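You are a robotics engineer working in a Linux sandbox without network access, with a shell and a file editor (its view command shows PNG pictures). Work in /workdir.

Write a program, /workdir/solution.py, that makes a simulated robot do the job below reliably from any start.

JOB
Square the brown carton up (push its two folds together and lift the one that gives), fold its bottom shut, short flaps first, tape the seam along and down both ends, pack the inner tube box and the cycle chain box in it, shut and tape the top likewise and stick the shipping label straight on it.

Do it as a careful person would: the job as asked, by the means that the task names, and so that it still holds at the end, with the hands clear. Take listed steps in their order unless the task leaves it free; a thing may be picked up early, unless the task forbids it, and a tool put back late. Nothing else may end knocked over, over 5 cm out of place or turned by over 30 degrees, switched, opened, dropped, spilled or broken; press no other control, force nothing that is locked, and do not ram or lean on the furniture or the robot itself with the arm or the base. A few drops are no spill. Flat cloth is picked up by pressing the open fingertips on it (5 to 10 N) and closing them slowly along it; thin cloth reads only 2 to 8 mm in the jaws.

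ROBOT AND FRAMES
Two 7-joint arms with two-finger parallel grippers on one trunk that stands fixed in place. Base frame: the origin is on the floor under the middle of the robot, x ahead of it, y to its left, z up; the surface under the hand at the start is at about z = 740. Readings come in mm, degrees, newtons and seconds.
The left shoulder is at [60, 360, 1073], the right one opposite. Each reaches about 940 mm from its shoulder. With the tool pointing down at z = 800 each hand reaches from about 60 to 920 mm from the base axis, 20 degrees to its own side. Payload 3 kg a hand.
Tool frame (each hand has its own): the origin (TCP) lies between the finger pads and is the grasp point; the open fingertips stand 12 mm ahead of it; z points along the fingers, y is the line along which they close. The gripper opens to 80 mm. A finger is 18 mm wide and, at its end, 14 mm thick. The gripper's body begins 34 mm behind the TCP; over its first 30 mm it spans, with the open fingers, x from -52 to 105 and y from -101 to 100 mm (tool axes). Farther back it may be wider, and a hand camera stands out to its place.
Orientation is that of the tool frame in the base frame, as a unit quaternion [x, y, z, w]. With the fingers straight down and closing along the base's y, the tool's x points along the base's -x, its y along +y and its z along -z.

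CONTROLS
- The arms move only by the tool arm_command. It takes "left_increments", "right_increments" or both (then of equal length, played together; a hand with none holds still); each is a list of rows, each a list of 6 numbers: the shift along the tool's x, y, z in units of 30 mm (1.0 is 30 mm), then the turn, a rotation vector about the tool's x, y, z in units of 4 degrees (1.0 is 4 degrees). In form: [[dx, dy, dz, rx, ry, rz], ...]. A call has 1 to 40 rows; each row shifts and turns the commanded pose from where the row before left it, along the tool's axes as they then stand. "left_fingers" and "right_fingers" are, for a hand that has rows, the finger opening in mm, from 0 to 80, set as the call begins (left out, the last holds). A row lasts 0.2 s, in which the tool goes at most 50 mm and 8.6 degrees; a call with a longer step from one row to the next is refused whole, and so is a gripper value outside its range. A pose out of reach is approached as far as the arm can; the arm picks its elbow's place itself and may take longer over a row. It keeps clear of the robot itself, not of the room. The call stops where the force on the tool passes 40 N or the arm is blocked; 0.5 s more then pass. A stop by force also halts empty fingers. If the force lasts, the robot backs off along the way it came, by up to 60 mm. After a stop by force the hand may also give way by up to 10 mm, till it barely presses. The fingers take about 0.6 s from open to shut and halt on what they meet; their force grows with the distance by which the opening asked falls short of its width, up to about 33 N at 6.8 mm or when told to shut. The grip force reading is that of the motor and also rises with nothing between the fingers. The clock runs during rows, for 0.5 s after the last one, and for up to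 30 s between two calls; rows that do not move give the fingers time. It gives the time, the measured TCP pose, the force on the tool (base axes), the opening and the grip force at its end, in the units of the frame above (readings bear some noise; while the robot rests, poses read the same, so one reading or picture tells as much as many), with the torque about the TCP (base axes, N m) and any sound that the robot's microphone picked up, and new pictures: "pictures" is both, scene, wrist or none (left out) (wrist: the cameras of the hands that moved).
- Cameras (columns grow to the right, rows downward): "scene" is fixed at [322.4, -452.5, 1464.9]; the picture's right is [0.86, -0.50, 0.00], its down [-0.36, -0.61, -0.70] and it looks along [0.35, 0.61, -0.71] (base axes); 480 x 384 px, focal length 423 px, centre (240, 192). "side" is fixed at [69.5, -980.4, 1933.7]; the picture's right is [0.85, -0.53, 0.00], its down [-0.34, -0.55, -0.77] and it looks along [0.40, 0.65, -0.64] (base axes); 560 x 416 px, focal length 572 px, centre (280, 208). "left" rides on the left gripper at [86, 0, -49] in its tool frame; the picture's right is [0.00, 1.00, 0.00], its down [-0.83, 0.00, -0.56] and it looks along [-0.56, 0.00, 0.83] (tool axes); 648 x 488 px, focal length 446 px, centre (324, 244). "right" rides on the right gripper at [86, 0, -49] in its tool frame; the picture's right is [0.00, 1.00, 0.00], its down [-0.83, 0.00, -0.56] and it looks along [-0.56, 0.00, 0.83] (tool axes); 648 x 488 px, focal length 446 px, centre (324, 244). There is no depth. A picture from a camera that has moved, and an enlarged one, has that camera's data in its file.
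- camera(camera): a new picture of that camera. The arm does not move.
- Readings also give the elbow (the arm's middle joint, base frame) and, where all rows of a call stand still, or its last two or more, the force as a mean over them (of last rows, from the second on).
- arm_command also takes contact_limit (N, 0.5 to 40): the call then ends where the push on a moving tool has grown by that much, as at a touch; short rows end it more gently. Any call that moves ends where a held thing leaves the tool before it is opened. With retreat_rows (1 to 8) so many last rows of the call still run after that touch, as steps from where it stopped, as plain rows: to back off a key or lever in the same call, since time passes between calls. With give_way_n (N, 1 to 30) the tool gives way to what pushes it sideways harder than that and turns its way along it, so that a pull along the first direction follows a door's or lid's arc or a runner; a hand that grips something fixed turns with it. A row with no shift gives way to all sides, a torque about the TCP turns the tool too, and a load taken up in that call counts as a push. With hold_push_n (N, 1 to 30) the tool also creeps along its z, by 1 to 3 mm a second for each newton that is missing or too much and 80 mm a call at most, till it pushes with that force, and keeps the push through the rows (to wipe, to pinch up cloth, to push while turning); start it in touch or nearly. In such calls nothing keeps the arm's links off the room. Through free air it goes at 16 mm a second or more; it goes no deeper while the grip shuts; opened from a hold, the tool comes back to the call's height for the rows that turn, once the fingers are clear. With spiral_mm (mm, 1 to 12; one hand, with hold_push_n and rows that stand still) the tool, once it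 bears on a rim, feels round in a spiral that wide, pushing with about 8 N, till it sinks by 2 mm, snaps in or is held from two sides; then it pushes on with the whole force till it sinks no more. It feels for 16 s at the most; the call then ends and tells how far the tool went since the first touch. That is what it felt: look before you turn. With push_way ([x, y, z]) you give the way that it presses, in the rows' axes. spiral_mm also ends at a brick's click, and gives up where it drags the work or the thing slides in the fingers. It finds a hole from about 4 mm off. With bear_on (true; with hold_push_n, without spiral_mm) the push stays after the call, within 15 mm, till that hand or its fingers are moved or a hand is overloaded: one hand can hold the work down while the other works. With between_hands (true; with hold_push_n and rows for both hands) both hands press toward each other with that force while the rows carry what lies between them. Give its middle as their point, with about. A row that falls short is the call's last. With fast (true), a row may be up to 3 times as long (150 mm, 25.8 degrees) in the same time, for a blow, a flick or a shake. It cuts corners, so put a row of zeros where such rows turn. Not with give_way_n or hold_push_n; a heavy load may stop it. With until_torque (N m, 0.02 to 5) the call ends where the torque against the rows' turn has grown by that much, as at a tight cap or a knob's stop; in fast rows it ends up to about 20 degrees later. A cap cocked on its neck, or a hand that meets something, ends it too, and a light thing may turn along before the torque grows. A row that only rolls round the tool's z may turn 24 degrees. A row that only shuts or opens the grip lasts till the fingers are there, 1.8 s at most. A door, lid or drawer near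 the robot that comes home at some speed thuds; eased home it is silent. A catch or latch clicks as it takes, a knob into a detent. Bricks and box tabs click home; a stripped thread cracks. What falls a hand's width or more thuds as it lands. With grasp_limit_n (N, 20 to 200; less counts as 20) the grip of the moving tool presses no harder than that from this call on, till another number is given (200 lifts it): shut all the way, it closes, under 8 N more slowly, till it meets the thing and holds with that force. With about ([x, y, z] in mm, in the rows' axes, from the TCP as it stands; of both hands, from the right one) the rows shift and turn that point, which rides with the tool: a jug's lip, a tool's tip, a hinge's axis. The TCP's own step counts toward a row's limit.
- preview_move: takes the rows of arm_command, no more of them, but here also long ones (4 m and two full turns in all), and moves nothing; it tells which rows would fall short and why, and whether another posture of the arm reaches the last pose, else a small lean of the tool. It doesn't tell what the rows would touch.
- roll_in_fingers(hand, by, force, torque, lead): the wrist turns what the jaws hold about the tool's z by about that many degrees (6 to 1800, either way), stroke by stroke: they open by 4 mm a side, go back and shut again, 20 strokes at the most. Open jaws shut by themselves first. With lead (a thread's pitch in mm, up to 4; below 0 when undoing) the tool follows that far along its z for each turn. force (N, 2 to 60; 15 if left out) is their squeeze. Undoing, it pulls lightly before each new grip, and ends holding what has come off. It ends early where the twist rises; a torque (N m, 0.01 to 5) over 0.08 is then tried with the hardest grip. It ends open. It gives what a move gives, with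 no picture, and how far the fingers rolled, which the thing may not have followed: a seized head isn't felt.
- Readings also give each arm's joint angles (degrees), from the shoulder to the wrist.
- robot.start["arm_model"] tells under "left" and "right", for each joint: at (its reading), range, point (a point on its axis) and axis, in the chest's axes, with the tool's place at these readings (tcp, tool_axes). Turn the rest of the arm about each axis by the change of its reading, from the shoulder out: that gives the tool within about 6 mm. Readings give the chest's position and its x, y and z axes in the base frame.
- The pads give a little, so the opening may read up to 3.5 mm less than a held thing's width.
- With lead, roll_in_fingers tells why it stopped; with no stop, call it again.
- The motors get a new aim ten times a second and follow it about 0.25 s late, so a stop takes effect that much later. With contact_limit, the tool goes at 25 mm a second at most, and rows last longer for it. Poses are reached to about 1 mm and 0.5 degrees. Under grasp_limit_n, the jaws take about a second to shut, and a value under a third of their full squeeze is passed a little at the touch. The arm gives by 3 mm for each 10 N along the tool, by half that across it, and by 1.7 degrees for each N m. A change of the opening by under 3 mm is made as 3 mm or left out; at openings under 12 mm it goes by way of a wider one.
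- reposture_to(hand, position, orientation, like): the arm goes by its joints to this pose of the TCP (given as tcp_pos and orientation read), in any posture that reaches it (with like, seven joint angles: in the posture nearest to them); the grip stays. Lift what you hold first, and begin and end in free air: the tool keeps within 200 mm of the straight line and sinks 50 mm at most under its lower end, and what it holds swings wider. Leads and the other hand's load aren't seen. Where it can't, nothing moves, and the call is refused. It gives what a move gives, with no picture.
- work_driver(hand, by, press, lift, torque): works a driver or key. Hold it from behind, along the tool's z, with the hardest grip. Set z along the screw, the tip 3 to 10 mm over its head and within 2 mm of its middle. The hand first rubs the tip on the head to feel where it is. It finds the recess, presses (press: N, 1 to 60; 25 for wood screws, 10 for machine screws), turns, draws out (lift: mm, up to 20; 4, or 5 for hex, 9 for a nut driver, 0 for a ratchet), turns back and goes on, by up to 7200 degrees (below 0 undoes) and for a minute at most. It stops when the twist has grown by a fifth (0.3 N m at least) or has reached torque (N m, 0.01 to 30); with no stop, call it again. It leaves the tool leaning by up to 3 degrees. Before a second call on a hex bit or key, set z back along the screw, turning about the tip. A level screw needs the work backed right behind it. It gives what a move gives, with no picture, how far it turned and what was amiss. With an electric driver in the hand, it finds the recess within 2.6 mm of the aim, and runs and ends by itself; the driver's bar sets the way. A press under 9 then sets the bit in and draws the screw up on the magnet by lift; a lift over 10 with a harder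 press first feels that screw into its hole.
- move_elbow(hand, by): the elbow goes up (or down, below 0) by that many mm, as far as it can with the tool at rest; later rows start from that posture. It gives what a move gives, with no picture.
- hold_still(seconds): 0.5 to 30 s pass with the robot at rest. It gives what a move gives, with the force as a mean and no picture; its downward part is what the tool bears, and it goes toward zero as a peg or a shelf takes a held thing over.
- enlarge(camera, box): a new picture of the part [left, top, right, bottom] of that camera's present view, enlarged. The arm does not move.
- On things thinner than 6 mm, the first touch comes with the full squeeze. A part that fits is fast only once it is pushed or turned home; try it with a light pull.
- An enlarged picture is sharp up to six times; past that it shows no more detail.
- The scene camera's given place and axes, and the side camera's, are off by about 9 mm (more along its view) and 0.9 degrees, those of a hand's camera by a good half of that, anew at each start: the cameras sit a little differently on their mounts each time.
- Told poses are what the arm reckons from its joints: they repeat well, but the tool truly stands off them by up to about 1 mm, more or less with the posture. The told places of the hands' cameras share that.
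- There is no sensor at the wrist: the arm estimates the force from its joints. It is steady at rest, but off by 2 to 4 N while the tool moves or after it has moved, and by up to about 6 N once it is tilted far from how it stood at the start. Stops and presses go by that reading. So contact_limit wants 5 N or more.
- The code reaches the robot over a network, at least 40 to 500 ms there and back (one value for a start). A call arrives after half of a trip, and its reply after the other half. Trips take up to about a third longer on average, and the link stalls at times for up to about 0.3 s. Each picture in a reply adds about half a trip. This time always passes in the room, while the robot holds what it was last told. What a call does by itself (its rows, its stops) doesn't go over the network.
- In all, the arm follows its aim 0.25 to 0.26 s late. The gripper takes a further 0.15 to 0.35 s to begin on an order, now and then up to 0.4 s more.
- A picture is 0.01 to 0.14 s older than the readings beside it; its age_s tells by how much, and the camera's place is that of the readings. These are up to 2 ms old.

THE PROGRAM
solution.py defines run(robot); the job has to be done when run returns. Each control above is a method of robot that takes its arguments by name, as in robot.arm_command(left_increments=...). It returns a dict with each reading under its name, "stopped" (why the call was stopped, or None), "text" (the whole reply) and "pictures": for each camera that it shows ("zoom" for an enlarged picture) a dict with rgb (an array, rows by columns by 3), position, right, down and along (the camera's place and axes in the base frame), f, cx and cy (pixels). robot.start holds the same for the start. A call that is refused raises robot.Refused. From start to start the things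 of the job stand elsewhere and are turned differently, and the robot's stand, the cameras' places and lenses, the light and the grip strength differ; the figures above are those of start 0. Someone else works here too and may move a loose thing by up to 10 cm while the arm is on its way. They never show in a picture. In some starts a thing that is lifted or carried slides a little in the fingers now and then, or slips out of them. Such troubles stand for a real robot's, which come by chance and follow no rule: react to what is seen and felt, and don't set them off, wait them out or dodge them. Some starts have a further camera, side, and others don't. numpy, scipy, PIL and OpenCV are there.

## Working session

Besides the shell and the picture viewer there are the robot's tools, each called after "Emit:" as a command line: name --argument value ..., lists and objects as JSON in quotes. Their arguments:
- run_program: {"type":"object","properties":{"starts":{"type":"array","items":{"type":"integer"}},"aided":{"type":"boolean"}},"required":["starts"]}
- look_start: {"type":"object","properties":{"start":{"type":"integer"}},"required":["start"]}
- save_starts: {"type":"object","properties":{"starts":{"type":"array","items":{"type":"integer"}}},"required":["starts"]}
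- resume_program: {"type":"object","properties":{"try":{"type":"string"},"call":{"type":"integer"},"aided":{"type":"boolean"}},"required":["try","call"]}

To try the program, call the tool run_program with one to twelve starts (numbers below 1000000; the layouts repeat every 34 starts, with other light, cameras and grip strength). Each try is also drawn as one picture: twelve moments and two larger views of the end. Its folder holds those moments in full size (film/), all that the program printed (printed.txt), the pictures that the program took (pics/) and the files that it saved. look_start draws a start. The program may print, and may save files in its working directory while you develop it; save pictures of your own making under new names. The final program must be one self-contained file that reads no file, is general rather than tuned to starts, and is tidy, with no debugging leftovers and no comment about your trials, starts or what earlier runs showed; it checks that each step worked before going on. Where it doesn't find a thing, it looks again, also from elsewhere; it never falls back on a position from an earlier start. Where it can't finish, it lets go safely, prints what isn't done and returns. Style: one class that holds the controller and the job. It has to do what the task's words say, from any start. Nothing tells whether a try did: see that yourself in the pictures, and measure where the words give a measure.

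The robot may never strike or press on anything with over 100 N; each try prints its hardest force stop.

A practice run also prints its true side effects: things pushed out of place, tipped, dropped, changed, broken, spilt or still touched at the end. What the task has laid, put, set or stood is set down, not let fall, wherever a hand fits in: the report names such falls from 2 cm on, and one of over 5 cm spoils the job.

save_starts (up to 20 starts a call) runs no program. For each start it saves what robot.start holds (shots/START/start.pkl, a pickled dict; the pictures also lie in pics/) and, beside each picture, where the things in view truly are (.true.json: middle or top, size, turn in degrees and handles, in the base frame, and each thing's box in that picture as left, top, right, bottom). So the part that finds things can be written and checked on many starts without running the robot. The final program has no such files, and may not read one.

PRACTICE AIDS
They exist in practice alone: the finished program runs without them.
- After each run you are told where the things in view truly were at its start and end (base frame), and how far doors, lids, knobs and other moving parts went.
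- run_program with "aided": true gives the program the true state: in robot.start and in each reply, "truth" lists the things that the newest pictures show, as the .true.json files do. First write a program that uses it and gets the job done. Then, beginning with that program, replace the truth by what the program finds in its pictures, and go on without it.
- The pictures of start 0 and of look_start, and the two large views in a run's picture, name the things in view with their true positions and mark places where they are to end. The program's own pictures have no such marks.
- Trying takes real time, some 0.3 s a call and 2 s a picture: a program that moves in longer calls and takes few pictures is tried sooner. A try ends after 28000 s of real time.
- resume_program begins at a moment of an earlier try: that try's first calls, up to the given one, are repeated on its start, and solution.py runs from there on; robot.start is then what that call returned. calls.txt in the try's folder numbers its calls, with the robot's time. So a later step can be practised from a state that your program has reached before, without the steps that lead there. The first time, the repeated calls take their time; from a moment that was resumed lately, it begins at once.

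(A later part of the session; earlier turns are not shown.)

```bash
cd /workdir && cat src/4_script.py
```

```text
    # ------------------------------------------------------------------ scripts
    # The flat carton's frame lies on the table at the fold that stays down, with x toward the
    # fold that gives. The standing carton's frame lies on the table under its middle, with y
    # along its seam; its rim frame is the same at the height of the short flaps' creases.

    def sliding(self, way, spots, slant):
        """Press fingers on spots along the flat carton's middle and take it along."""
        def hand_at(hand, pose, up):
            at = carried(pose, vec(spots[hand], 0, up + np.interp(spots[hand], [0, 150], [9, 12.4])))
            if len(spots) == 1:
                return frame(at + 12.6 * Z, -Z, -pose[:3, 1] * np.sign(pose[0, 1]))
            if not slant:
                return frame(at + 12.6 * Z, -Z, pose[:3, 0] * (spots[hand] - spots[OTHER[hand]]))
            return shift(2 * Z) @ by_tip(lean(at, (at - self.arms[hand]["points"][0]) * vec(1, 1, 0), slant))

        def press(poses, up, **how):
            return dict(how, **{hand: [hand_at(hand, pose, up) for pose in poses] for hand in spots})

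        height = max(110, 70 + 150 * sind(self.shear))
        return [press(way[:1], height, fingers=dict.fromkeys(spots, 80 if len(spots) == 1 else 0)),
                press(way[:1], 14, step=15), press(way[:1], -6, step=4), press(way[1:], -6, step=10, turn=3),
                press(way[-1:], height, step=15)]

    @staticmethod
    def squaring(shear):
        """Push the folds together, lift the one that gives and bend the tube well past square."""
        def pair(angle):
            squeeze = np.interp(angle, [8, 20, 35, 50, 70], [11, 6, 2, 1, 3])
            open_by, tipped = min(angle, 98), max(0, angle - 98)
            fold = vec(FLAT - 150 * cosd(open_by) - 220 * cosd(tipped), 0, 14.5 + 220 * sind(tipped))
            pusher = spin(Y, -max(0, open_by - 80)) @ frame(np.zeros(3), -Z, -X)
            if angle <= 51:
                at = fold + X * (squeeze - 9.5)
            else:
                at = (fold + X * (70 * cosd(open_by) + squeeze) + Z * (70 * (sind(open_by) - sind(51)) + 45)
                      - carried(pusher, vec(-52, 0, -45)))
            up = Z * np.interp(angle, [50, 70], [0, 3])
            lifter = vec(FLAT + 9.5 + 2 * sind(open_by) - squeeze, 0, 14.5 + 146 * sind(open_by))
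            return shift(at + up) @ pusher, frame(lifter + up, -Z, X)

        def both(angles, step=8, rest=0):
            return dict(zip(HANDS, zip(*map(pair, np.maximum(angles, first)))), step=step, rest=rest)

        first = np.clip(shear - 6, 0, 50)
        left, right = pair(first)
        last_left, last_right = pair(85)
        return [
            dict(left=[shift(vec(-21, 0, h)) @ left for h in (110, 25)], fingers=dict(left=40, right=40),
                 right=[shift(vec(21, 0, h)) @ right for h in (110, 25)], step=15),
            dict(left=[shift(-21 * X) @ left, left], right=[shift(21 * X) @ right, right], step=5),
            both([3, 6, 9, 12, 16, 20]),
            both(range(25, 95, 5)), both([95, 98], step=5), both([101, 104], step=5),
            both(range(110, 140, 5), rest=25),
            both(range(130, 80, -5)),
            dict(left=[shift(vec(-40, 0, 20)) @ last_left, shift(vec(-60, 0, 220)) @ last_left], step=15,
                 right=[shift(50 * X) @ last_right, shift(vec(50, 0, 130)) @ last_right])]

    @staticmethod
    def swing(start, end, pivot, outline, lift):
        """Poses of a carton on its way from one rest to another, its outline `lift` over the table."""
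        poses = [shift(lift * Z) @ start]
        for part in np.linspace(0, 1, 10)[1:]:
            pose = between(start @ shift(pivot), end @ shift(pivot), part) @ shift(-pivot)
            poses.append(shift(Z * (TABLE + lift - carried(pose, outline)[:, 2].min())) @ pose)
        return poses

    def standing_up(self, hand, lying, standing, grasp, outline):
        """Pinch a long flap of the carton, swing it upright and set it down."""
        way = self.swing(lying, standing, grasp[:3, 3], outline, 60)
        back = grasp @ shift(-60 * Z)
        return [
            {hand: [lying @ back], "fingers": {hand: 60}},
            {hand: [lying @ grasp], "step": 10},
            {"fingers": {hand: 0}, "rest": 5, "holds": hand},
            {hand: [pose @ grasp for pose in way] + [shift(30 * Z) @ standing @ grasp], "step": 20, "turn": 4},
            {hand: [shift(-4 * Z) @ standing @ grasp], "step": 5, "touch": 8},
            {"fingers": {hand: 40}, "rest": 4},
            {hand: [standing @ back], "step": 15}]

    @staticmethod
    def short_flaps():
        """Push both short flaps in with spread fingers and hold them bent past flat."""
        def both(*points, **how):
            return dict(how, **{hand: [by_tip(lean(vec(0, side * (112 - inward), up), -side * Y, 62))
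                                       for inward, up in points] for hand, side in zip(HANDS, (1, -1))})

        return [both((-35, 115), fingers=dict(left=60, right=60)), both((-35, 50), step=15),
                both((-8, 50), (4, 50), (16, 48), (25, 40), (25, 0), (24, -12), step=6, rest=40),
                both((24, 30), (0, 60), (-35, 120), step=15)]

    @staticmethod
    def long_flaps(folder, first, angles=(0, 0)):
        """One hand rolls each long flap over by its end; the other keeps down what is folded."""
        helper, end = OTHER[folder], Y if folder == "left" else -Y
        one, two = (int(angle) for angle in angles[::int(first[0])])

        def pinch(side, angle, back=0):
            flap = Z * cosd(angle) - side * sind(angle)
            at = side * 77 + end * 97 + flap * 61 + Z * (4 - min(2, angle / 5))
            return frame(at, -end * sind(70) - flap * cosd(70), flap) @ shift(-back * Z)

        def holding(up, away=0):
            return frame(-first * 47 - end * away + Z * (4 + up), -Z, -first)

        def pressing(angle, up=0, away=0):
            at = -end * (88 + away) + first * (77 - 45 * sind(angle)) + Z * (45 * cosd(angle) + 6 + up)
            return by_tip(lean(at, end, 60))

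        def straddling(up, aside=0, away=0):
            return by_tip(lean(end * (88 + away) - first * aside + Z * (4 + up), -end, 55))

        def roll(side, start, stop):
            return [pinch(side, a) for a in np.linspace(start, stop, abs(stop - start) // 4 + 1)]

        return [
            {helper: [holding(130), holding(60)], folder: [pinch(first, one, 55)], "step": 20,
             "fingers": {helper: 80, folder: 40}},
            {helper: [holding(-3)], folder: [pinch(first, one)], "step": 8},
            {"fingers": {folder: 0}, "rest": 4, "holds": folder},
            {folder: roll(first, one, 40), "step": 6},
            {helper: [holding(120), holding(150, 100)], "step": 20},
            {folder: roll(first, 40, 68), "step": 6},
            {helper: [pressing(68, 90, 20), pressing(68, 25)], "fingers": {helper: 0}},
            {helper: [pressing(68, 4)], "step": 6},
            {"fingers": {folder: 10}, "rest": 3},
            {folder: [pinch(first, 68, 50)], "step": 12},
            {helper: [pressing(80), pressing(90), pressing(90, -6)], "step": 10},
            {folder: [pinch(-first, two, 55), pinch(-first, two, 40)], "fingers": {folder: 40}},
            {folder: [pinch(-first, two)], "step": 8},
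            {"fingers": {folder: 0}, "rest": 4, "holds": folder},
            {folder: roll(-first, two, 68), "step": 6, "rest": 20},
            {folder: roll(-first, 68, 40), "step": 6},
            {"fingers": {folder: 20}, "rest": 3},
            {folder: [pinch(-first, 40, 55)], "step": 12},
            {folder: [straddling(100, 10, 40), straddling(70, 10)], "fingers": {folder: 70}},
            {folder: [straddling(45, 10), straddling(25, 5), straddling(8), straddling(-3)], "step": 6},
            {helper: [pressing(90, 110, 30)], "step": 20, "rest": 30},
            {folder: [straddling(50), straddling(110, 0, 30)], "step": 10}]

    @staticmethod
    def squeezing(way, grips, outward, width):
        """Take the carton between both hands, carry it through the poses `way` and let go.

        `grips` tells each hand's pose where it touches and `outward` the left hand's way off
        the carton, both in the carton's frame."""
        def both(poses, out, up=0, **how):
            return dict(how, **{hand: [shift(up * Z) @ pose @ shift(side * out * outward) @ grips[hand]
                                       for pose in poses] for hand, side in zip(HANDS, (1, -1))})

        clear = 18 + 14 * (abs(outward[1]) > 0.1)
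        return [both(way[:1], clear, 100, fingers=dict(left=width, right=width)), both(way[:1], clear, step=15),
                both(way[:1], 0, step=4), both(way[:1], 0, rest=6, squeeze=SQUEEZE),
                both(way[1:-1], 0, step=12, turn=4, squeeze=SQUEEZE), both(way[-1:], 0, step=4, squeeze=SQUEEZE),
                both(way[-1:], clear + 6, step=5, fingers=dict.fromkeys(HANDS, width + 8)),
                both(way[-1:], clear + 6, 100, step=15)]

    def turning(self, start, end, rim, corner, slant):
        """Take two opposite corners of the carton between the fingers and put it down turned."""
        outward = unit(corner)
        at = corner * vec(76, 111, 0) - outward * 9.5
        grips = {hand: frame(side * at + (rim - 4) * Z, -Z, side * outward) for hand, side in zip(HANDS, (1, -1))}
        grips["left"] = shift(-slant / 3 * Z) @ grips["left"] @ spin(X, -slant)
        way = [shift(12 * Z) @ between(start, end, part) for part in np.linspace(0, 1, 7)]
        return self.squeezing([start, *way, end], grips, unit(at), 36)

    def laying_down(self, start, spot, roll):
        """Lift the upturned carton by its long walls and lay it on an end wall, around `spot`."""
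        end = spot @ shift(vec(0, 85, 111)) @ spin(X, 90)
        middle = vec(0, 8, 120)
        grips = {hand: spin(X, roll, middle) @ lean(middle + side * 91.5 * X, -side * X, 80)
                 for hand, side in zip(HANDS, (1, -1))}
        way = self.swing(start, end, middle, corners((-77, -112, 0), (77, 112, 169)), 15)
        return spot @ shift(-35.5 * Y), self.squeezing([start, *way, end], grips, X, 50)

    @staticmethod
    def gun_at(along, up, tilt):
        """The gun with its roller's centre there over the seam and its handle tilted back."""
        return shift(vec(0, along, up)) @ spin(X, tilt) @ frame(np.zeros(3), -X, -Z) @ shift(-ROLLER)

    def taping(self, hold_at, slant, tilt=22):
        """Roll tape up the first end, along the seam and down the other, in the top's frame. The
        weaker the grip, the more the gun leans at that end, so that the wall does not pry it loose."""
        last = np.interp(self.strength, [22, 31], [-74, -58])

        def gun(*points, **how):
            return dict(how, right=[self.gun_at(*point) @ GUN_GRASP for point in points])

        def holder(*heights, **how):
            return dict(how, left=[lean(vec(0, hold_at, h), Y, -slant) @ shift(-12.6 * Z) for h in heights])

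        def steadier(*heights, **how):
            return dict(how, left=[lean(vec(55 + max(0, h - 20), hold_at / 4, h), -X, 30) @ shift(-12 * Z) for h in heights])

        return [
            dict(holder(130, 65, fingers=dict(left=70)), **gun((-165, 90, tilt))),
            holder(-8, step=6, push=20),
            gun((-150, -42, tilt), step=15),
            gun((-119, -42, tilt), step=4, push=7),
            gun((-119, -8, tilt), step=4),
            gun((-129, 0, tilt), (-127, 22, tilt), (-104, 24, 10), step=6),
            gun((-104, 8, 10), step=4, push=11),
            gun((-70, 8, 10), step=5),
            dict(left=holder(90)["left"] + steadier(190)["left"], step=25),
            gun((-20, 9, -10), (40, 9, -30), (100, 9, -45), step=7),
            steadier(20, step=20),
            steadier(-6, step=5, push=24),
            gun((108, 22, -47), (135, 22, -50), (135, -8, -54), step=6, turn=4),
            gun((127, -8, -54), (124, -8, last), (118, -8, last), step=5, turn=4, push=7),
            gun((118, -43, last), step=4),
            gun((116, -43, -50), step=4, turn=4),
            gun((116, -43, -35), step=4, turn=2),
            dict(gun((150, -45, -35), (150, 90, -35), step=12), **steadier(20, 130))]

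    @staticmethod
    def packing(hand, grasp, release, width):
        """Take a box by its long sides, carry it over the flaps and let it go as low as the hand gets."""
        over = [shift(Z * (release[2, 3] + 105 - pose[2, 3])) @ pose for pose in (grasp, release)]
        return [
            {hand: [shift(110 * Z) @ grasp], "fingers": {hand: width + 18}},
            {hand: [grasp], "step": 10},
            {"fingers": {hand: 0}, "rest": 7, "grip": 20, "holds": hand},
            {hand: over, "step": 20, "holds": hand},
            {hand: [release], "step": 10, "holds": hand},
            {"fingers": {hand: width + 10}, "rest": 4, "grip": 200},
            {hand: over[1:], "step": 20}]

    @staticmethod
    def dragging(hand, start, end, slant):
        """Press the fingers on a box's top and draw it along the table."""
        def at(pose, up, **how):
            return dict(how, **{hand: [pose @ pressing_at(up * Z, X, slant)]})

        return [at(start, 110, fingers={hand: 12}), at(start, 14, step=15), at(start, -3, step=4, push=9),
                at(end, -3, step=6), at(end, 110, step=15)]

    @staticmethod
    def peeling(hand, grip):
        """Pinch the end of the label that stands out of the feeder and peel it off, in its frame.
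        The jaws shut in line with the feeder's edge, so that they only bend the label up."""
        def go(*moves, **how):
            return dict(how, **{hand: [lean(vec(0, -51.5 - back, 91 + up), Y, 62) @ grip for back, up in moves]})

        return [go((33, 60), fingers={hand: 50}), go((33, 0), step=10), go((0, 0), step=5),
                dict(fingers={hand: 0}, rest=6), go((20, 15), (45, 30), (70, 60), step=5), go((70, 180), step=12)]

    @staticmethod
    def labelling(hand, grip):
        """Lay the hanging label down from its free end and draw the fingers off it, in its frame to be."""
        def go(*points, **how):
            return dict(how, **{hand: [lean(vec(0, 57 - back, 75 + up), Y, angle) @ grip for back, up, angle in points]})

        swing = [(108 * cosd(a) - (48 - a) / 20, 108 * sind(a), np.interp(a, [36, 48], [45, 50]))
                 for a in (48, 42, 36, 30, 24, 19, 14.5)]
        return [go((72, 170, 53), step=12, turn=3), go((72, 90, 53), step=10), go(*swing, step=4),
                dict(fingers={hand: 16}, rest=5), go((125, 28, 45), step=4), go((160, 42, 45), step=6),
                go((170, 120, 45), step=15)]

    @staticmethod
    def pressing_label(hand, way, slant):
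        """Press the label down with spread fingers, stretch by stretch, in its frame."""
        def at(along, up):
            return pressing_at(vec(0, along, 75 + up), way, slant)

        script = [{hand: [at(46, 110)], "fingers": {hand: 30}}]
        for along in (46, 23, 0, -23, -46):
            script += [{hand: [at(along, 14)], "step": 15}, {hand: [at(along, -5)], "step": 5, "push": 11},
                       {hand: [at(along, 14)], "step": 10}]
        return script + [{hand: [at(-46, 110)], "step": 20}]
```

```bash
cd /workdir && cat src/5_job.py src/9_tail.py
```

```text
    # ------------------------------------------------------------------ choosing where to work

    def spots(self, yaws, half, support, spacing=40):
        """Poses within reach at which a rectangle is clear of other things and its support on the table."""
        poses = np.array([place(x, y, yaw) for x in np.arange(250, 800, spacing)
                          for y in np.arange(-500, 450, spacing) for yaw in yaws])
        short = 1 - self.inside_edge(poses, support)
        poses[:, :3, 3] += np.outer(np.where(short < spacing, np.maximum(short, 0), 0), self.edge[:3])
        reach = np.max([norm(poses[:, :2, 3] - arm["points"][0, :2]) for arm in self.arms.values()], 0)
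        near = norm(poses[:, :3, 3] - self.bench) < 240
        poses = poses[near & (reach < 880) & (self.inside_edge(poses, support) > 0)]
        return poses[self.clearance(poses, half) > 12]

    def inside_edge(self, poses, half):
        return (carried(poses, outline_points(half)) @ self.edge[:3] - self.edge[3]).min(-1)

    def clearance(self, poses, half):
        return self.gap(carried(poses, outline_points(half) + 20 * Z), 0, self.solids(("table", "carton")))

    def best_spots(self, spots, tests, costs=0.0, keep=(24, 10, 6)):
        """The spots at which one of each test's scripts can be played best, the best first, and their scores."""
        scores, costs = np.full(len(spots), 20.0), costs + np.zeros(len(spots))
        if not len(spots):
            raise RuntimeError("there is no room on the table")
        for test, count in zip(tests, keep):
            scripts = [test(spot) for spot in spots]
            rated = iter(self.rate([script for options in scripts for script in options], ("carton",)))
            scores = np.minimum(scores, [max((next(rated)[0] for _ in options), default=-99) for options in scripts])
            order = np.argsort(costs - scores + 100 * (scores < 0))[:count]
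            spots, scores, costs = spots[order], scores[order], costs[order]
        good = scores >= min(scores[0], max(scores[0] - 6, 2))
        return spots[good], scores[good]

    def far_left(self, spots):
        return np.maximum(0, norm(spots[:, :2, 3] - self.arms["left"]["points"][0, :2]) - 720) / 8

    def rim(self):
        return UPRIGHT if self.under else UPTURNED

    def closing_spots(self):
        raised, later = shift(self.rim() * Z), self.taping_spots()[:3]
        return self.best_spots(self.spots((-15, 0, 15, 30), (90, 125), (85, 120)), [
            lambda spot: [placed(spot @ raised, self.short_flaps())],
            lambda spot: [placed(spot @ raised, self.long_flaps(*v)) for v in FOLDS],
            lambda spot: [script for _, script in self.turns(spot, later, self.rim())]], keep=(30, 16, 6))[0]

    def taping_spots(self):
        def script(spot, hold):
            return placed(spot @ shift((self.rim() + 6) * Z), self.taping(*hold))

        spots, self.load["right"] = np.zeros((0, 4, 4)), GUN_BALLS
        try:
            for yaws, spacing in (((55, 70, 85, 100, 115), 40), ((70, 78, 85, 92), 22)):
                spots = np.concatenate([spots, self.spots(yaws, (90, 125), (85, 120), spacing)])
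                spots, scores = self.best_spots(spots, [
                    lambda spot: [[step for step in script(spot, HOLDS[0]) if "left" not in step]],
                    lambda spot: [script(spot, hold) for hold in HOLDS]], self.far_left(spots), keep=(50, 10))
                if scores[0] > 6:
                    break
        finally:
            self.load["right"] = NO_BALLS
        return spots if self.under else self.laying_spots(spots, -scores)

    def laying_spots(self, spots, costs=0.0):
        return self.best_spots(spots, [lambda spot: [
            script for end in self.ends_near(spot)[:6] for _, script in self.lay_downs(spot, end)]], costs)[0]

    def ends_near(self, start):
        spots = self.spots((70, 90, 110), (90, 100), (85, 92), 40)
        return spots[np.argsort([distance(spot, start) for spot in spots])]

    def lay_downs(self, start, spot):
        return [self.laying_down(start, spot, roll) for roll in (-60, -45, -30)]

    def stand_ups(self, pose, attitude, shear, flaps, spots):
        """Ways to take the open carton by a long flap and stand it on one of the spots."""
        parts, lying = carried(pose, carton_parts(attitude, self.under, shear, *flaps)), pose @ ATTITUDES[attitude]
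        lying[:3, 3] = parts[:4].mean((0, 1)) - lying[:3, 2] * (self.rim() - 42)
        parts, options = carried(inverse(lying), parts), []
        for spot, hand, flap, way, slant, turn in itertools.product(spots, HANDS, parts[4:6], (Y, -Y), (0, 22), (0, 180)):
            grasp, standing = lean(flap.mean(0) + 25 * Z, way, slant), spot @ spin(Z, turn)
            if (lying[:3, :3] @ grasp[:3, 2])[2] < 0.1 and np.trace(lying[:3, :3].T @ standing[:3, :3]) > -0.5:
                options.append((standing, self.standing_up(hand, lying, standing, grasp, parts.reshape(-1, 3))))
        return options

    def turns(self, start, spots, rim):
        return [(spot, self.turning(start, spot @ spin(Z, turn), rim, vec(side, 1, 0), slant))
                for spot in spots for turn, side, slant in ((0, 1, 0), (180, -1, 0), (0, 1, 20))]

    def playable(self, scripts, load=NO_BALLS):
        self.load["right"] = load
        rated = self.rate(scripts, ("carton",))
        self.load["right"] = NO_BALLS
        return max(score for score, _ in rated) > min(0, 3 - self.tries)

    # ------------------------------------------------------------------ the job

    def slide_flat(self, start, goals):
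        """One stroke that slides the flat carton toward one of the goals, around other things."""
        to_middle, half, inward, strokes = shift(FLAT / 2 * X), (FLAT / 2, 121), self.edge[:3], {}
        for goal, share, back, aside in itertools.product(goals, (1, 0.6, 0.3), (0, 50, 100), (0, -40, 40)):
            bulge = aside * np.cross(Z, inward) - back * inward
            way = np.array([shift(bulge * sind(180 * t)) @ between(start, goal, t)
                            for t in np.linspace(0, share, 9)])
            clear = self.clearance(way, half)
            cost = (20 * (1 - share) + distance(start, goal) / 60 + norm(bulge) / 40
                    + max(0, min(clear[0], 8) - clear.min()))
            if self.inside_edge(way, (0, 0)).min() > 45:
                strokes.setdefault(share, []).append((cost, way @ inverse(to_middle)))
        options = []
        for cost, way in (s for group in strokes.values() for s in sorted(group, key=lambda s: s[0])[:8]):
            for near, far in ((35, 335), (35, 250), (120, 335)) if self.shear < 15 else ((160, 345),):
                if min(self.inside_edge(way @ shift(x * X), (0, 0)).min() for x in (near, far)) > 20:
                    options += [(cost - (far - near) / 40, list(way), dict(zip(hands, (near, far))), slant)
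                                for hands in (HANDS, HANDS[::-1]) for slant in (0, 30)]
        for goal, hand in itertools.product(goals, HANDS):
            way = np.array([shift(t * (goal - start)[:3, 3]) @ start for t in (0, 0.5, 1)])
            clear = self.clearance(way, half)
            options.append((max(0, min(clear[0], 8) - clear.min()) + distance(start, goal) / 60
                            + 30 * abs(wrap(heading(goal) - heading(start))) * 3 / distance(start, goal),
                            list(way @ inverse(to_middle)), {hand: 220}, 0))
        costs, ways, spots, slants = zip(*options)
        chosen = self.work("slide the carton", "carton", list(map(self.sliding, ways, spots, slants)), np.array(costs))
        self.expect(ways[chosen][-1] @ to_middle)

    def square_up(self):
        """Square the carton where it lies, or else slide it toward a place with room for that."""
        middle = self.at["carton"] @ shift((110 + 75 * cosd(self.shear) - FLAT / 2) * X)
        to_fold, to_squared = shift(-FLAT / 2 * X), shift((264 - FLAT / 2) * X)
        later = self.closing_spots()[:2]
        tests = [lambda spot: [placed(spot @ to_fold, self.squaring(self.shear))],
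                 lambda spot: [script for _, script in self.stand_ups(spot @ to_squared, self.attitude, 80, self.flaps, later)]]
        score = self.best_spots(middle[None], tests)[1][0] if self.inside_edge(middle, (FLAT / 2 + 10, 52)) > 0 else -99
        if score < 9 - self.tries:
            goals = self.spots(np.arange(-160, -55, 12), (FLAT / 2 + 15, 121), (FLAT / 2 + 15, 58), 24)
            goals, scores = self.best_spots(goals, tests, [distance(goal, middle) / 60 for goal in goals], (30, 4))
            if score < scores[0] - 3:
                return self.slide_flat(middle, goals)
        self.work("square the carton", "carton", [placed(middle @ to_fold, self.squaring(self.shear))])
        self.expect(middle @ to_squared, shear=80)

    def stand_up(self):
        options = self.stand_ups(self.at["carton"], self.attitude, self.shear, self.flaps, self.closing_spots()[:5])
        self.carry("stand the carton up", options, "standing")

    def carry(self, what, options, attitude):
        ends, scripts = zip(*options)
        self.expect(ends[self.work(what, "carton", scripts)], attitude=attitude)

    def fold_short_flaps(self):
        script = placed(self.at["carton"] @ shift(self.rim() * Z), self.short_flaps())
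        if not self.playable([script]):
            return self.stand_up()
        self.work("fold the short flaps", "carton", [script])
        self.shear, self.flaps = 90, np.r_[self.flaps[:2], 69, 69]

    def fold_long_flaps(self):
        scripts = [placed(self.at["carton"] @ shift(self.rim() * Z), self.long_flaps(hand, first, self.flaps[:2]))
                   for hand, first in FOLDS if first[0] * (self.flaps[0] - self.flaps[1]) > -15]
        if not self.playable(scripts):
            return self.stand_up()
        self.work("fold the long flaps", "carton", scripts)
        self.shear, self.flaps = 90, vec(53, 53, 80, 80)

    def tape(self):
        """Tape the seam, or else first turn the carton so that the gun can run along it."""
        top = self.at["carton"] @ shift((self.rim() + 6) * Z)
        scripts = [placed(top, self.taping(*hold, tilt)) for tilt in (22, 30, 14) for hold in HOLDS]
        if not self.playable(scripts, GUN_BALLS):
            return self.carry("turn the carton", self.turns(self.at["carton"], self.taping_spots(), self.rim()), "standing")
        self.take_gun()
        try:
            self.work("tape the seam", "carton", scripts, np.add.outer([0, 1, 6], [0, 0.5, 1]).ravel(), ("left",))
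            self.flaps, self.tape_laid = np.full(4, 90.0), True
        finally:
            if self.holds("right"):
                self.put_gun_down()

    def inspect_tape(self):
        """See from either end that tape runs along the seam and down: it is redder than card, or glares."""
        top, self.tape_laid = self.at["carton"] @ shift((self.rim() + 6) * Z), False
        if min(self.flaps[:2]) < 70:
            raise RuntimeError("the flaps stand open")
        for end in (top, top @ spin(Z, 180)):
            view, = self.look(carried(end, -90 * Y), 340, 1, (-5, -18), heading(end) + np.arange(55, 126, 14))
            for y, z in ((0, 0), (-35, 0), (-70, 0), (-98, 0), (-112, -14), (-112, -28)):
                at = self.project(view, carried(end, patch((-56, y, z), (56, y, z), 4)))
                redder, glare = (np.median(across[11:18]) - np.median(np.r_[across[:4], across[-4:]]) for across in (
                    self.pixels(view["redness"], at), np.log(self.pixels(view["light"], at))))
                if redder + 2 * max(0, glare) < (0.22 if z else 0.1) and (self.pixels(view["kinds"], at) != HIDDEN).all():
                    raise RuntimeError("a stretch of the seam or of an end is bare")
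        self.flaps, self.taped = np.full(4, 90.0), True

    def take_gun(self):
        grasp = self.see("tape gun") @ GUN_GRASP
        self.work("take the tape gun", "tape gun", [[
            dict(right=[shift(110 * Z) @ grasp], fingers=dict(right=60)), dict(right=[grasp], step=12),
            dict(fingers=dict(right=0), rest=5, holds="right")]])
        if self.gun_place is None:
            self.gun_place = self.at["tape gun"]
        self.load["right"] = GUN_BALLS
        del self.things["tape gun"]
        self.play([dict(right=[shift(200 * Z) @ grasp], step=15, holds="right")])

    def put_gun_down(self):
        grasp = self.gun_place @ GUN_GRASP
        self.at["tape gun"] = self.gun_place
        script = [dict(right=[shift(h * Z) @ grasp for h in (200, 20)], step=15, holds="right"),
                  dict(right=[grasp], step=4), dict(fingers=dict(right=50), rest=4),
                  dict(right=[shift(120 * Z) @ grasp], step=20)]
        self.prepare("put the tape gun back", [script], ignore=("table",))
        self.play(script)
        self.load["right"] = NO_BALLS
        self.mark("tape gun", self.gun_place)
        if self.in_place("tape gun", ["right"]):
            self.gun_place = None

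    def return_gun(self):
        """Bring a gun that got out of the hand back to its place."""
        if not self.holds("right"):
            if distance(self.see("tape gun"), self.gun_place) < 30:
                self.gun_place = None
                return
            self.take_gun()
        self.put_gun_down()

    def turn_over(self):
        """Lay the carton, its bottom taped, on an end wall, from where it can be stood upright."""
        if not self.under:
            self.attitude, self.under, self.flaps, self.taped = "on its head", 90, np.zeros(4), False
        start, later = self.at["carton"], self.closing_spots()[:3]
        ends, scores = self.best_spots(self.ends_near(start)[:70], [
            lambda end: [script for _, script in self.lay_downs(start, end)],
            lambda end: [script for _, script in self.stand_ups(
                self.lay_downs(start, end)[0][0], "on its end", 90, self.flaps, later)]], keep=(30, 4))
        if scores[0] > -1:
            return self.carry("lay the carton down", [o for end in ends for o in self.lay_downs(start, end)], "on its end")
        spots = self.laying_spots(self.spots((75, 100), (90, 125), (85, 120), 50))
        self.carry("shift the carton", self.turns(start, spots[:8], UPTURNED), "on its head")

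    def packings(self, name, box):
        """Ways to take a box from the pose `box` into the carton's free half, each with its cost."""
        _, width, height = self.looks[name]["size"]
        carton, options = self.at["carton"], []
        taken = [carried(inverse(carton), self.at[other][:3, 3])[1] for other in GOODS if other not in self.to_pack]
        grasps = [(0, 4, 0), (0, 0, 0), (-22, 4, 0), (22, 4, 0), (0, 4, -20), (-22, 4, -20), (22, 4, -20)]
        for hand, turn, (along, depth, slant), half, side in itertools.product(
                HANDS, (0, 180), grasps, (0, 180), [-np.copysign(1, taken[0])] if taken else (1, -1)):
            grasp = spin(Z, turn) @ lean(vec(along, 0, height - depth), X, slant)
            release = carton @ shift(vec(0, 37 * side, 134 + depth - height)) @ spin(Z, half) @ grasp
            if self.clear_of_carton(box @ grasp):
                options.append((abs(along) / 8 - slant / 4 - depth / 2, self.packing(hand, box @ grasp, release, width)))
        return options

    def clear_of_carton(self, tool):
        return self.gap(carried(tool, HAND_BALLS[:, :3]), HAND_BALLS[:, 3], self.things["carton"]) > 5

    def pack(self):
        """Put the next box into the carton, or else first drag it to where a hand can take it."""
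        name = self.to_pack[0]
        if self.tries > 1 and self.seen_inside(name):
            return
        options = self.packings(name, self.see(name))
        if max([score for score, _ in self.rate([script for _, script in options], (name, "carton"))] + [-99]) < 0:
            return self.to_pack.reverse() if len(self.to_pack) > 1 and self.tries % 2 else self.drag(name)
        costs, scripts = zip(*options)
        self.work("pack the " + name, name, scripts, np.array(costs))
        if not self.seen_inside(name):
            raise RuntimeError("the %s is not seen in the carton" % name)

    def seen_inside(self, name):
        """Look into the carton, and tick the box off if it is there."""
        carton, marks = self.at["carton"] @ shift(7 * Z), self.looks[name]["marks"][:1]
        pose, score = self.search(self.look(carried(carton, 60 * Z), 420, 1, (30, 24)), marks, carton, 70, 96)
        if score > 0 and (np.abs(carried(inverse(carton), pose[:3, 3])) < (60, 95, 1)).all():
            self.at[name] = pose
            del self.things[name]
            self.to_pack.remove(name)
        return name not in self.to_pack

    def drag(self, name):
        box, (length, width, height) = self.at[name], self.looks[name]["size"]
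        half, others = (length / 2, width / 2), self.solids(("table", name))
        ways = np.array([[shift(part * reach * vec(cosd(a), sind(a), 0)) @ box for part in (0, 0.3, 0.6, 1)]
                         for a in range(0, 360, 30) for reach in (50, 90, 130)])
        gaps = self.gap(carried(ways, outline_points(half) + 20 * Z), 0, others)
        goals = ways[(gaps.min(1) > np.minimum(gaps[:, 0], 6) - 3) & (self.inside_edge(ways[:, -1], half) > 0), -1]
        del self.things[name]
        try:
            goals = self.best_spots(goals, [lambda goal: [script for _, script in self.packings(name, goal)]],
                                    [distance(goal, box) / 20 for goal in goals], (4,))[0]
        finally:
            self.mark(name, box)
        tops = [shift(height * Z) @ spin(Z, a) for a in range(0, 360, 30)]
        options = [(goal, self.dragging(hand, box @ top, goal @ top, slant))
                   for goal, hand, top, slant in itertools.product(goals, HANDS, tops, (0, -25, 25))
                   if self.clear_of_carton(box @ top @ lean(0 * Z, X, slant))]
        goals, scripts = zip(*options)
        self.mark(name, goals[self.work("drag the " + name, name, scripts)])

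    @staticmethod
    def label_spots(carton):
        """Where the label's frame may come to lie: along either half of the top, either way round."""
        return [carton @ spin(Z, turn) @ shift(vec(side, -20, UPRIGHT + 6 - 75))
                for turn in (0, 180) for side in (-33, 33)]

    def label_options(self, label, grips, carton):
        return [(hand, grip, placed(label, self.peeling(hand, grip)) + placed(spot, self.labelling(hand, grip)))
                for hand, grip in grips for spot in self.label_spots(carton)]

    def take_label(self):
        """Pinch the label off its feeder, or else first move the carton to where it can be laid on."""
        label, carton = self.see("label"), self.at["carton"]
        grips = [(hand, shift((12.6 - 12.6 * cosd(aside) - 9.5 * sind(abs(aside))) * Z) @ spin(Z, roll) @ spin(Y, aside))
                 for aside in range(-60, 61, 15) for hand in HANDS for roll in (90, -90)]
        rated = self.rate([placed(label, self.peeling(*grip)) for grip in grips])
        grips = [grips[i] for i in np.argsort([-score for score, _ in rated])[:14]]
        hands, grasps, scripts = zip(*self.label_options(label, grips, carton))
        if max(score for score, _ in self.rate(scripts)) < 4 - 2 * self.tries:
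            spots = self.best_spots(self.spots(range(30, 151, 20), (90, 125), (85, 120), 70), [
                lambda spot: [script for _, script in self.turns(carton, [spot], UPRIGHT)],
                lambda spot: [script for *_, script in self.label_options(label, grips[:6], spot)]], keep=(70, 4))[0]
            return self.carry("turn the carton", self.turns(carton, spots, UPRIGHT), "standing")
        chosen = self.prepare("take the label", scripts, np.array([6 * (1 - grasp[2, 2]) for grasp in grasps]))
        if not self.in_place("label", [hands[chosen]]):
            raise RuntimeError("the label is not where it was")
        self.play(scripts[chosen][:4])
        self.busy, self.label_grip = {hands[chosen]}, grasps[chosen]
        self.play(scripts[chosen][4:6])

    def hover_label(self, hand):
        """Bring the label over the carton; gives its spot there and the rest of the script."""
        spots = self.label_spots(self.at["carton"])
        scripts = [placed(spot, self.labelling(hand, self.label_grip)) for spot in spots]
        direct = [[{hand: [self.aim[hand]]}] + script for script in scripts]
        try:
            chosen = self.prepare("carry the label over", direct, np.array([
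                distance(self.aim[hand], script[0][hand][0]) / 40 for script in scripts]))
        except RuntimeError:
            self.busy = set()
            chosen = self.prepare("bring the label over", scripts)
        finally:
            self.busy = {hand}
        self.play(scripts[chosen][:1])
        return spots[chosen], scripts[chosen][1:]

    def see_twist(self, hand):
        """Take note of how the label has turned in the fingers."""
        pinch = self.tool(hand) @ inverse(self.label_grip) @ frame(np.zeros(3), X, Y)
        views = self.look(carried(pinch, 60 * Y), 380, 1)
        pose = self.search(views, [(scatter(hanging_label(28), 12), ("white",))], pinch, 0, 36)[0]
        pose, _, share = self.fit(views, hanging_label, ("white",), pose, [28], [10])
        if share > 0.5:
            self.label_grip = spin(X, -heading(inverse(pinch) @ pose)) @ self.label_grip

    def stick_label(self):
        """Lay the label on the carton and let go of it, the other hand keeping it down if it gets there."""
        hand, = self.busy
        self.hover_label(hand)
        self.see_twist(hand)
        spot, script = self.hover_label(hand)
        if not self.in_place("carton", [hand]):
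            raise RuntimeError("the carton is not where it was")
        self.play(script[:2])
        self.label_spot = spot
        try:
            holding = [pressing[:3] for pressing in self.pressings([OTHER[hand]])]
            holding = holding[self.prepare("hold the label down", holding)]
            self.play(holding)
        except RuntimeError:
            holding = []
        self.busy = set()
        self.play(script[2:] + [dict(step, step=20) for step in holding[:1]])

    def pressings(self, hands):
        return [placed(self.label_spot, self.pressing_label(hand, way, slant)) for hand in hands
                for way, slant in ((Y, 0), (-Y, 0), (Y, -25), (-Y, 25))]

    def press_label(self):
        """Find the label on the carton, press it down all along and see that it lies straight."""
        self.find_label()
        scripts = self.pressings(HANDS)
        self.play(scripts[self.prepare("press the label down", scripts)])
        self.find_label()
        self.labelled = True
        if abs(wrap(heading(self.label_spot) - heading(self.at["carton"]), 180)) > 8:
            raise RuntimeError("the label is not straight")

    def find_label(self):
        looks, near, self.label_spot = LOOKS["label"], self.label_spot, None
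        views = self.look(carried(near, 75 * Z), 400)
        pose, score = self.search(views, looks["marks"][:1], near, 112, 36)
        if score < 0.6:
            raise RuntimeError("the label is not seen on the carton")
        self.label_spot = self.fit(views, lambda: looks["outline"], looks["colours"], pose)[0]

    def work(self, what, thing, scripts, costs=0.0, eyes=HANDS):
        """Play the best of some scripts on a thing, if that is still in its place; gives its number."""
        chosen = self.prepare(what, scripts, costs, (thing, "carton"))
        if not self.in_place(thing, [hand for hand in eyes if hand in scripts[chosen][0]]):
            raise RuntimeError("the %s is not where it was" % thing)
        self.play(scripts[chosen])
        return chosen

    def next_step(self):
        """What the job needs next, by how the carton was last seen."""
        side = "top" if self.under else "bottom"
        if self.gun_place is not None:
            return "putting the tape gun back", self.return_gun
        if self.attitude == "on its head" or (self.taped and not self.under):
            return "turning the carton over", self.turn_over
        if self.attitude != "standing":
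            if abs(self.shear - 90) > 40:
                return "squaring the carton", self.square_up
            return "standing the carton up, %s uppermost" % side, self.stand_up
        if self.tape_laid:
            return "inspecting the %s's tape" % side, self.inspect_tape
        if self.under and self.to_pack:
            return "packing the " + self.to_pack[0], self.pack
        if min(self.flaps[2:]) < 40 and max(self.flaps[:2]) < 30:
            return "folding the %s's short flaps" % side, self.fold_short_flaps
        if min(self.flaps[:2]) < 30:
            return "folding the %s's long flaps" % side, self.fold_long_flaps
        if not self.taped:
            return "taping the " + side, self.tape
        if self.label_spot is None:
            return ("sticking the label on", self.stick_label) if self.busy else ("taking the label", self.take_label)
        return None if self.labelled else ("pressing the label down", self.press_label)

    def run(self):
        tried, what = collections.Counter(), "finding the things"
        try:
            self.survey()
            while self.next_step():
                what, step = self.next_step()
                self.tries = tried[what] = tried[what] + 1
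                if self.tries > 8:
                    raise RuntimeError("it failed again and again")
                try:
                    step()
                except (RuntimeError, self.robot.Refused) as trouble:
                    print("While %s, %s; looking again." % (what, trouble))
                if self.label_spot is None and self.load["right"] is NO_BALLS:
                    self.see_carton()
            print("The job is done.")
        except (RuntimeError, self.robot.Refused) as trouble:
            print("Not done: %s and what follows it (%s)." % (what, trouble))

def run(robot):
    CartonPacker(robot).run()
```

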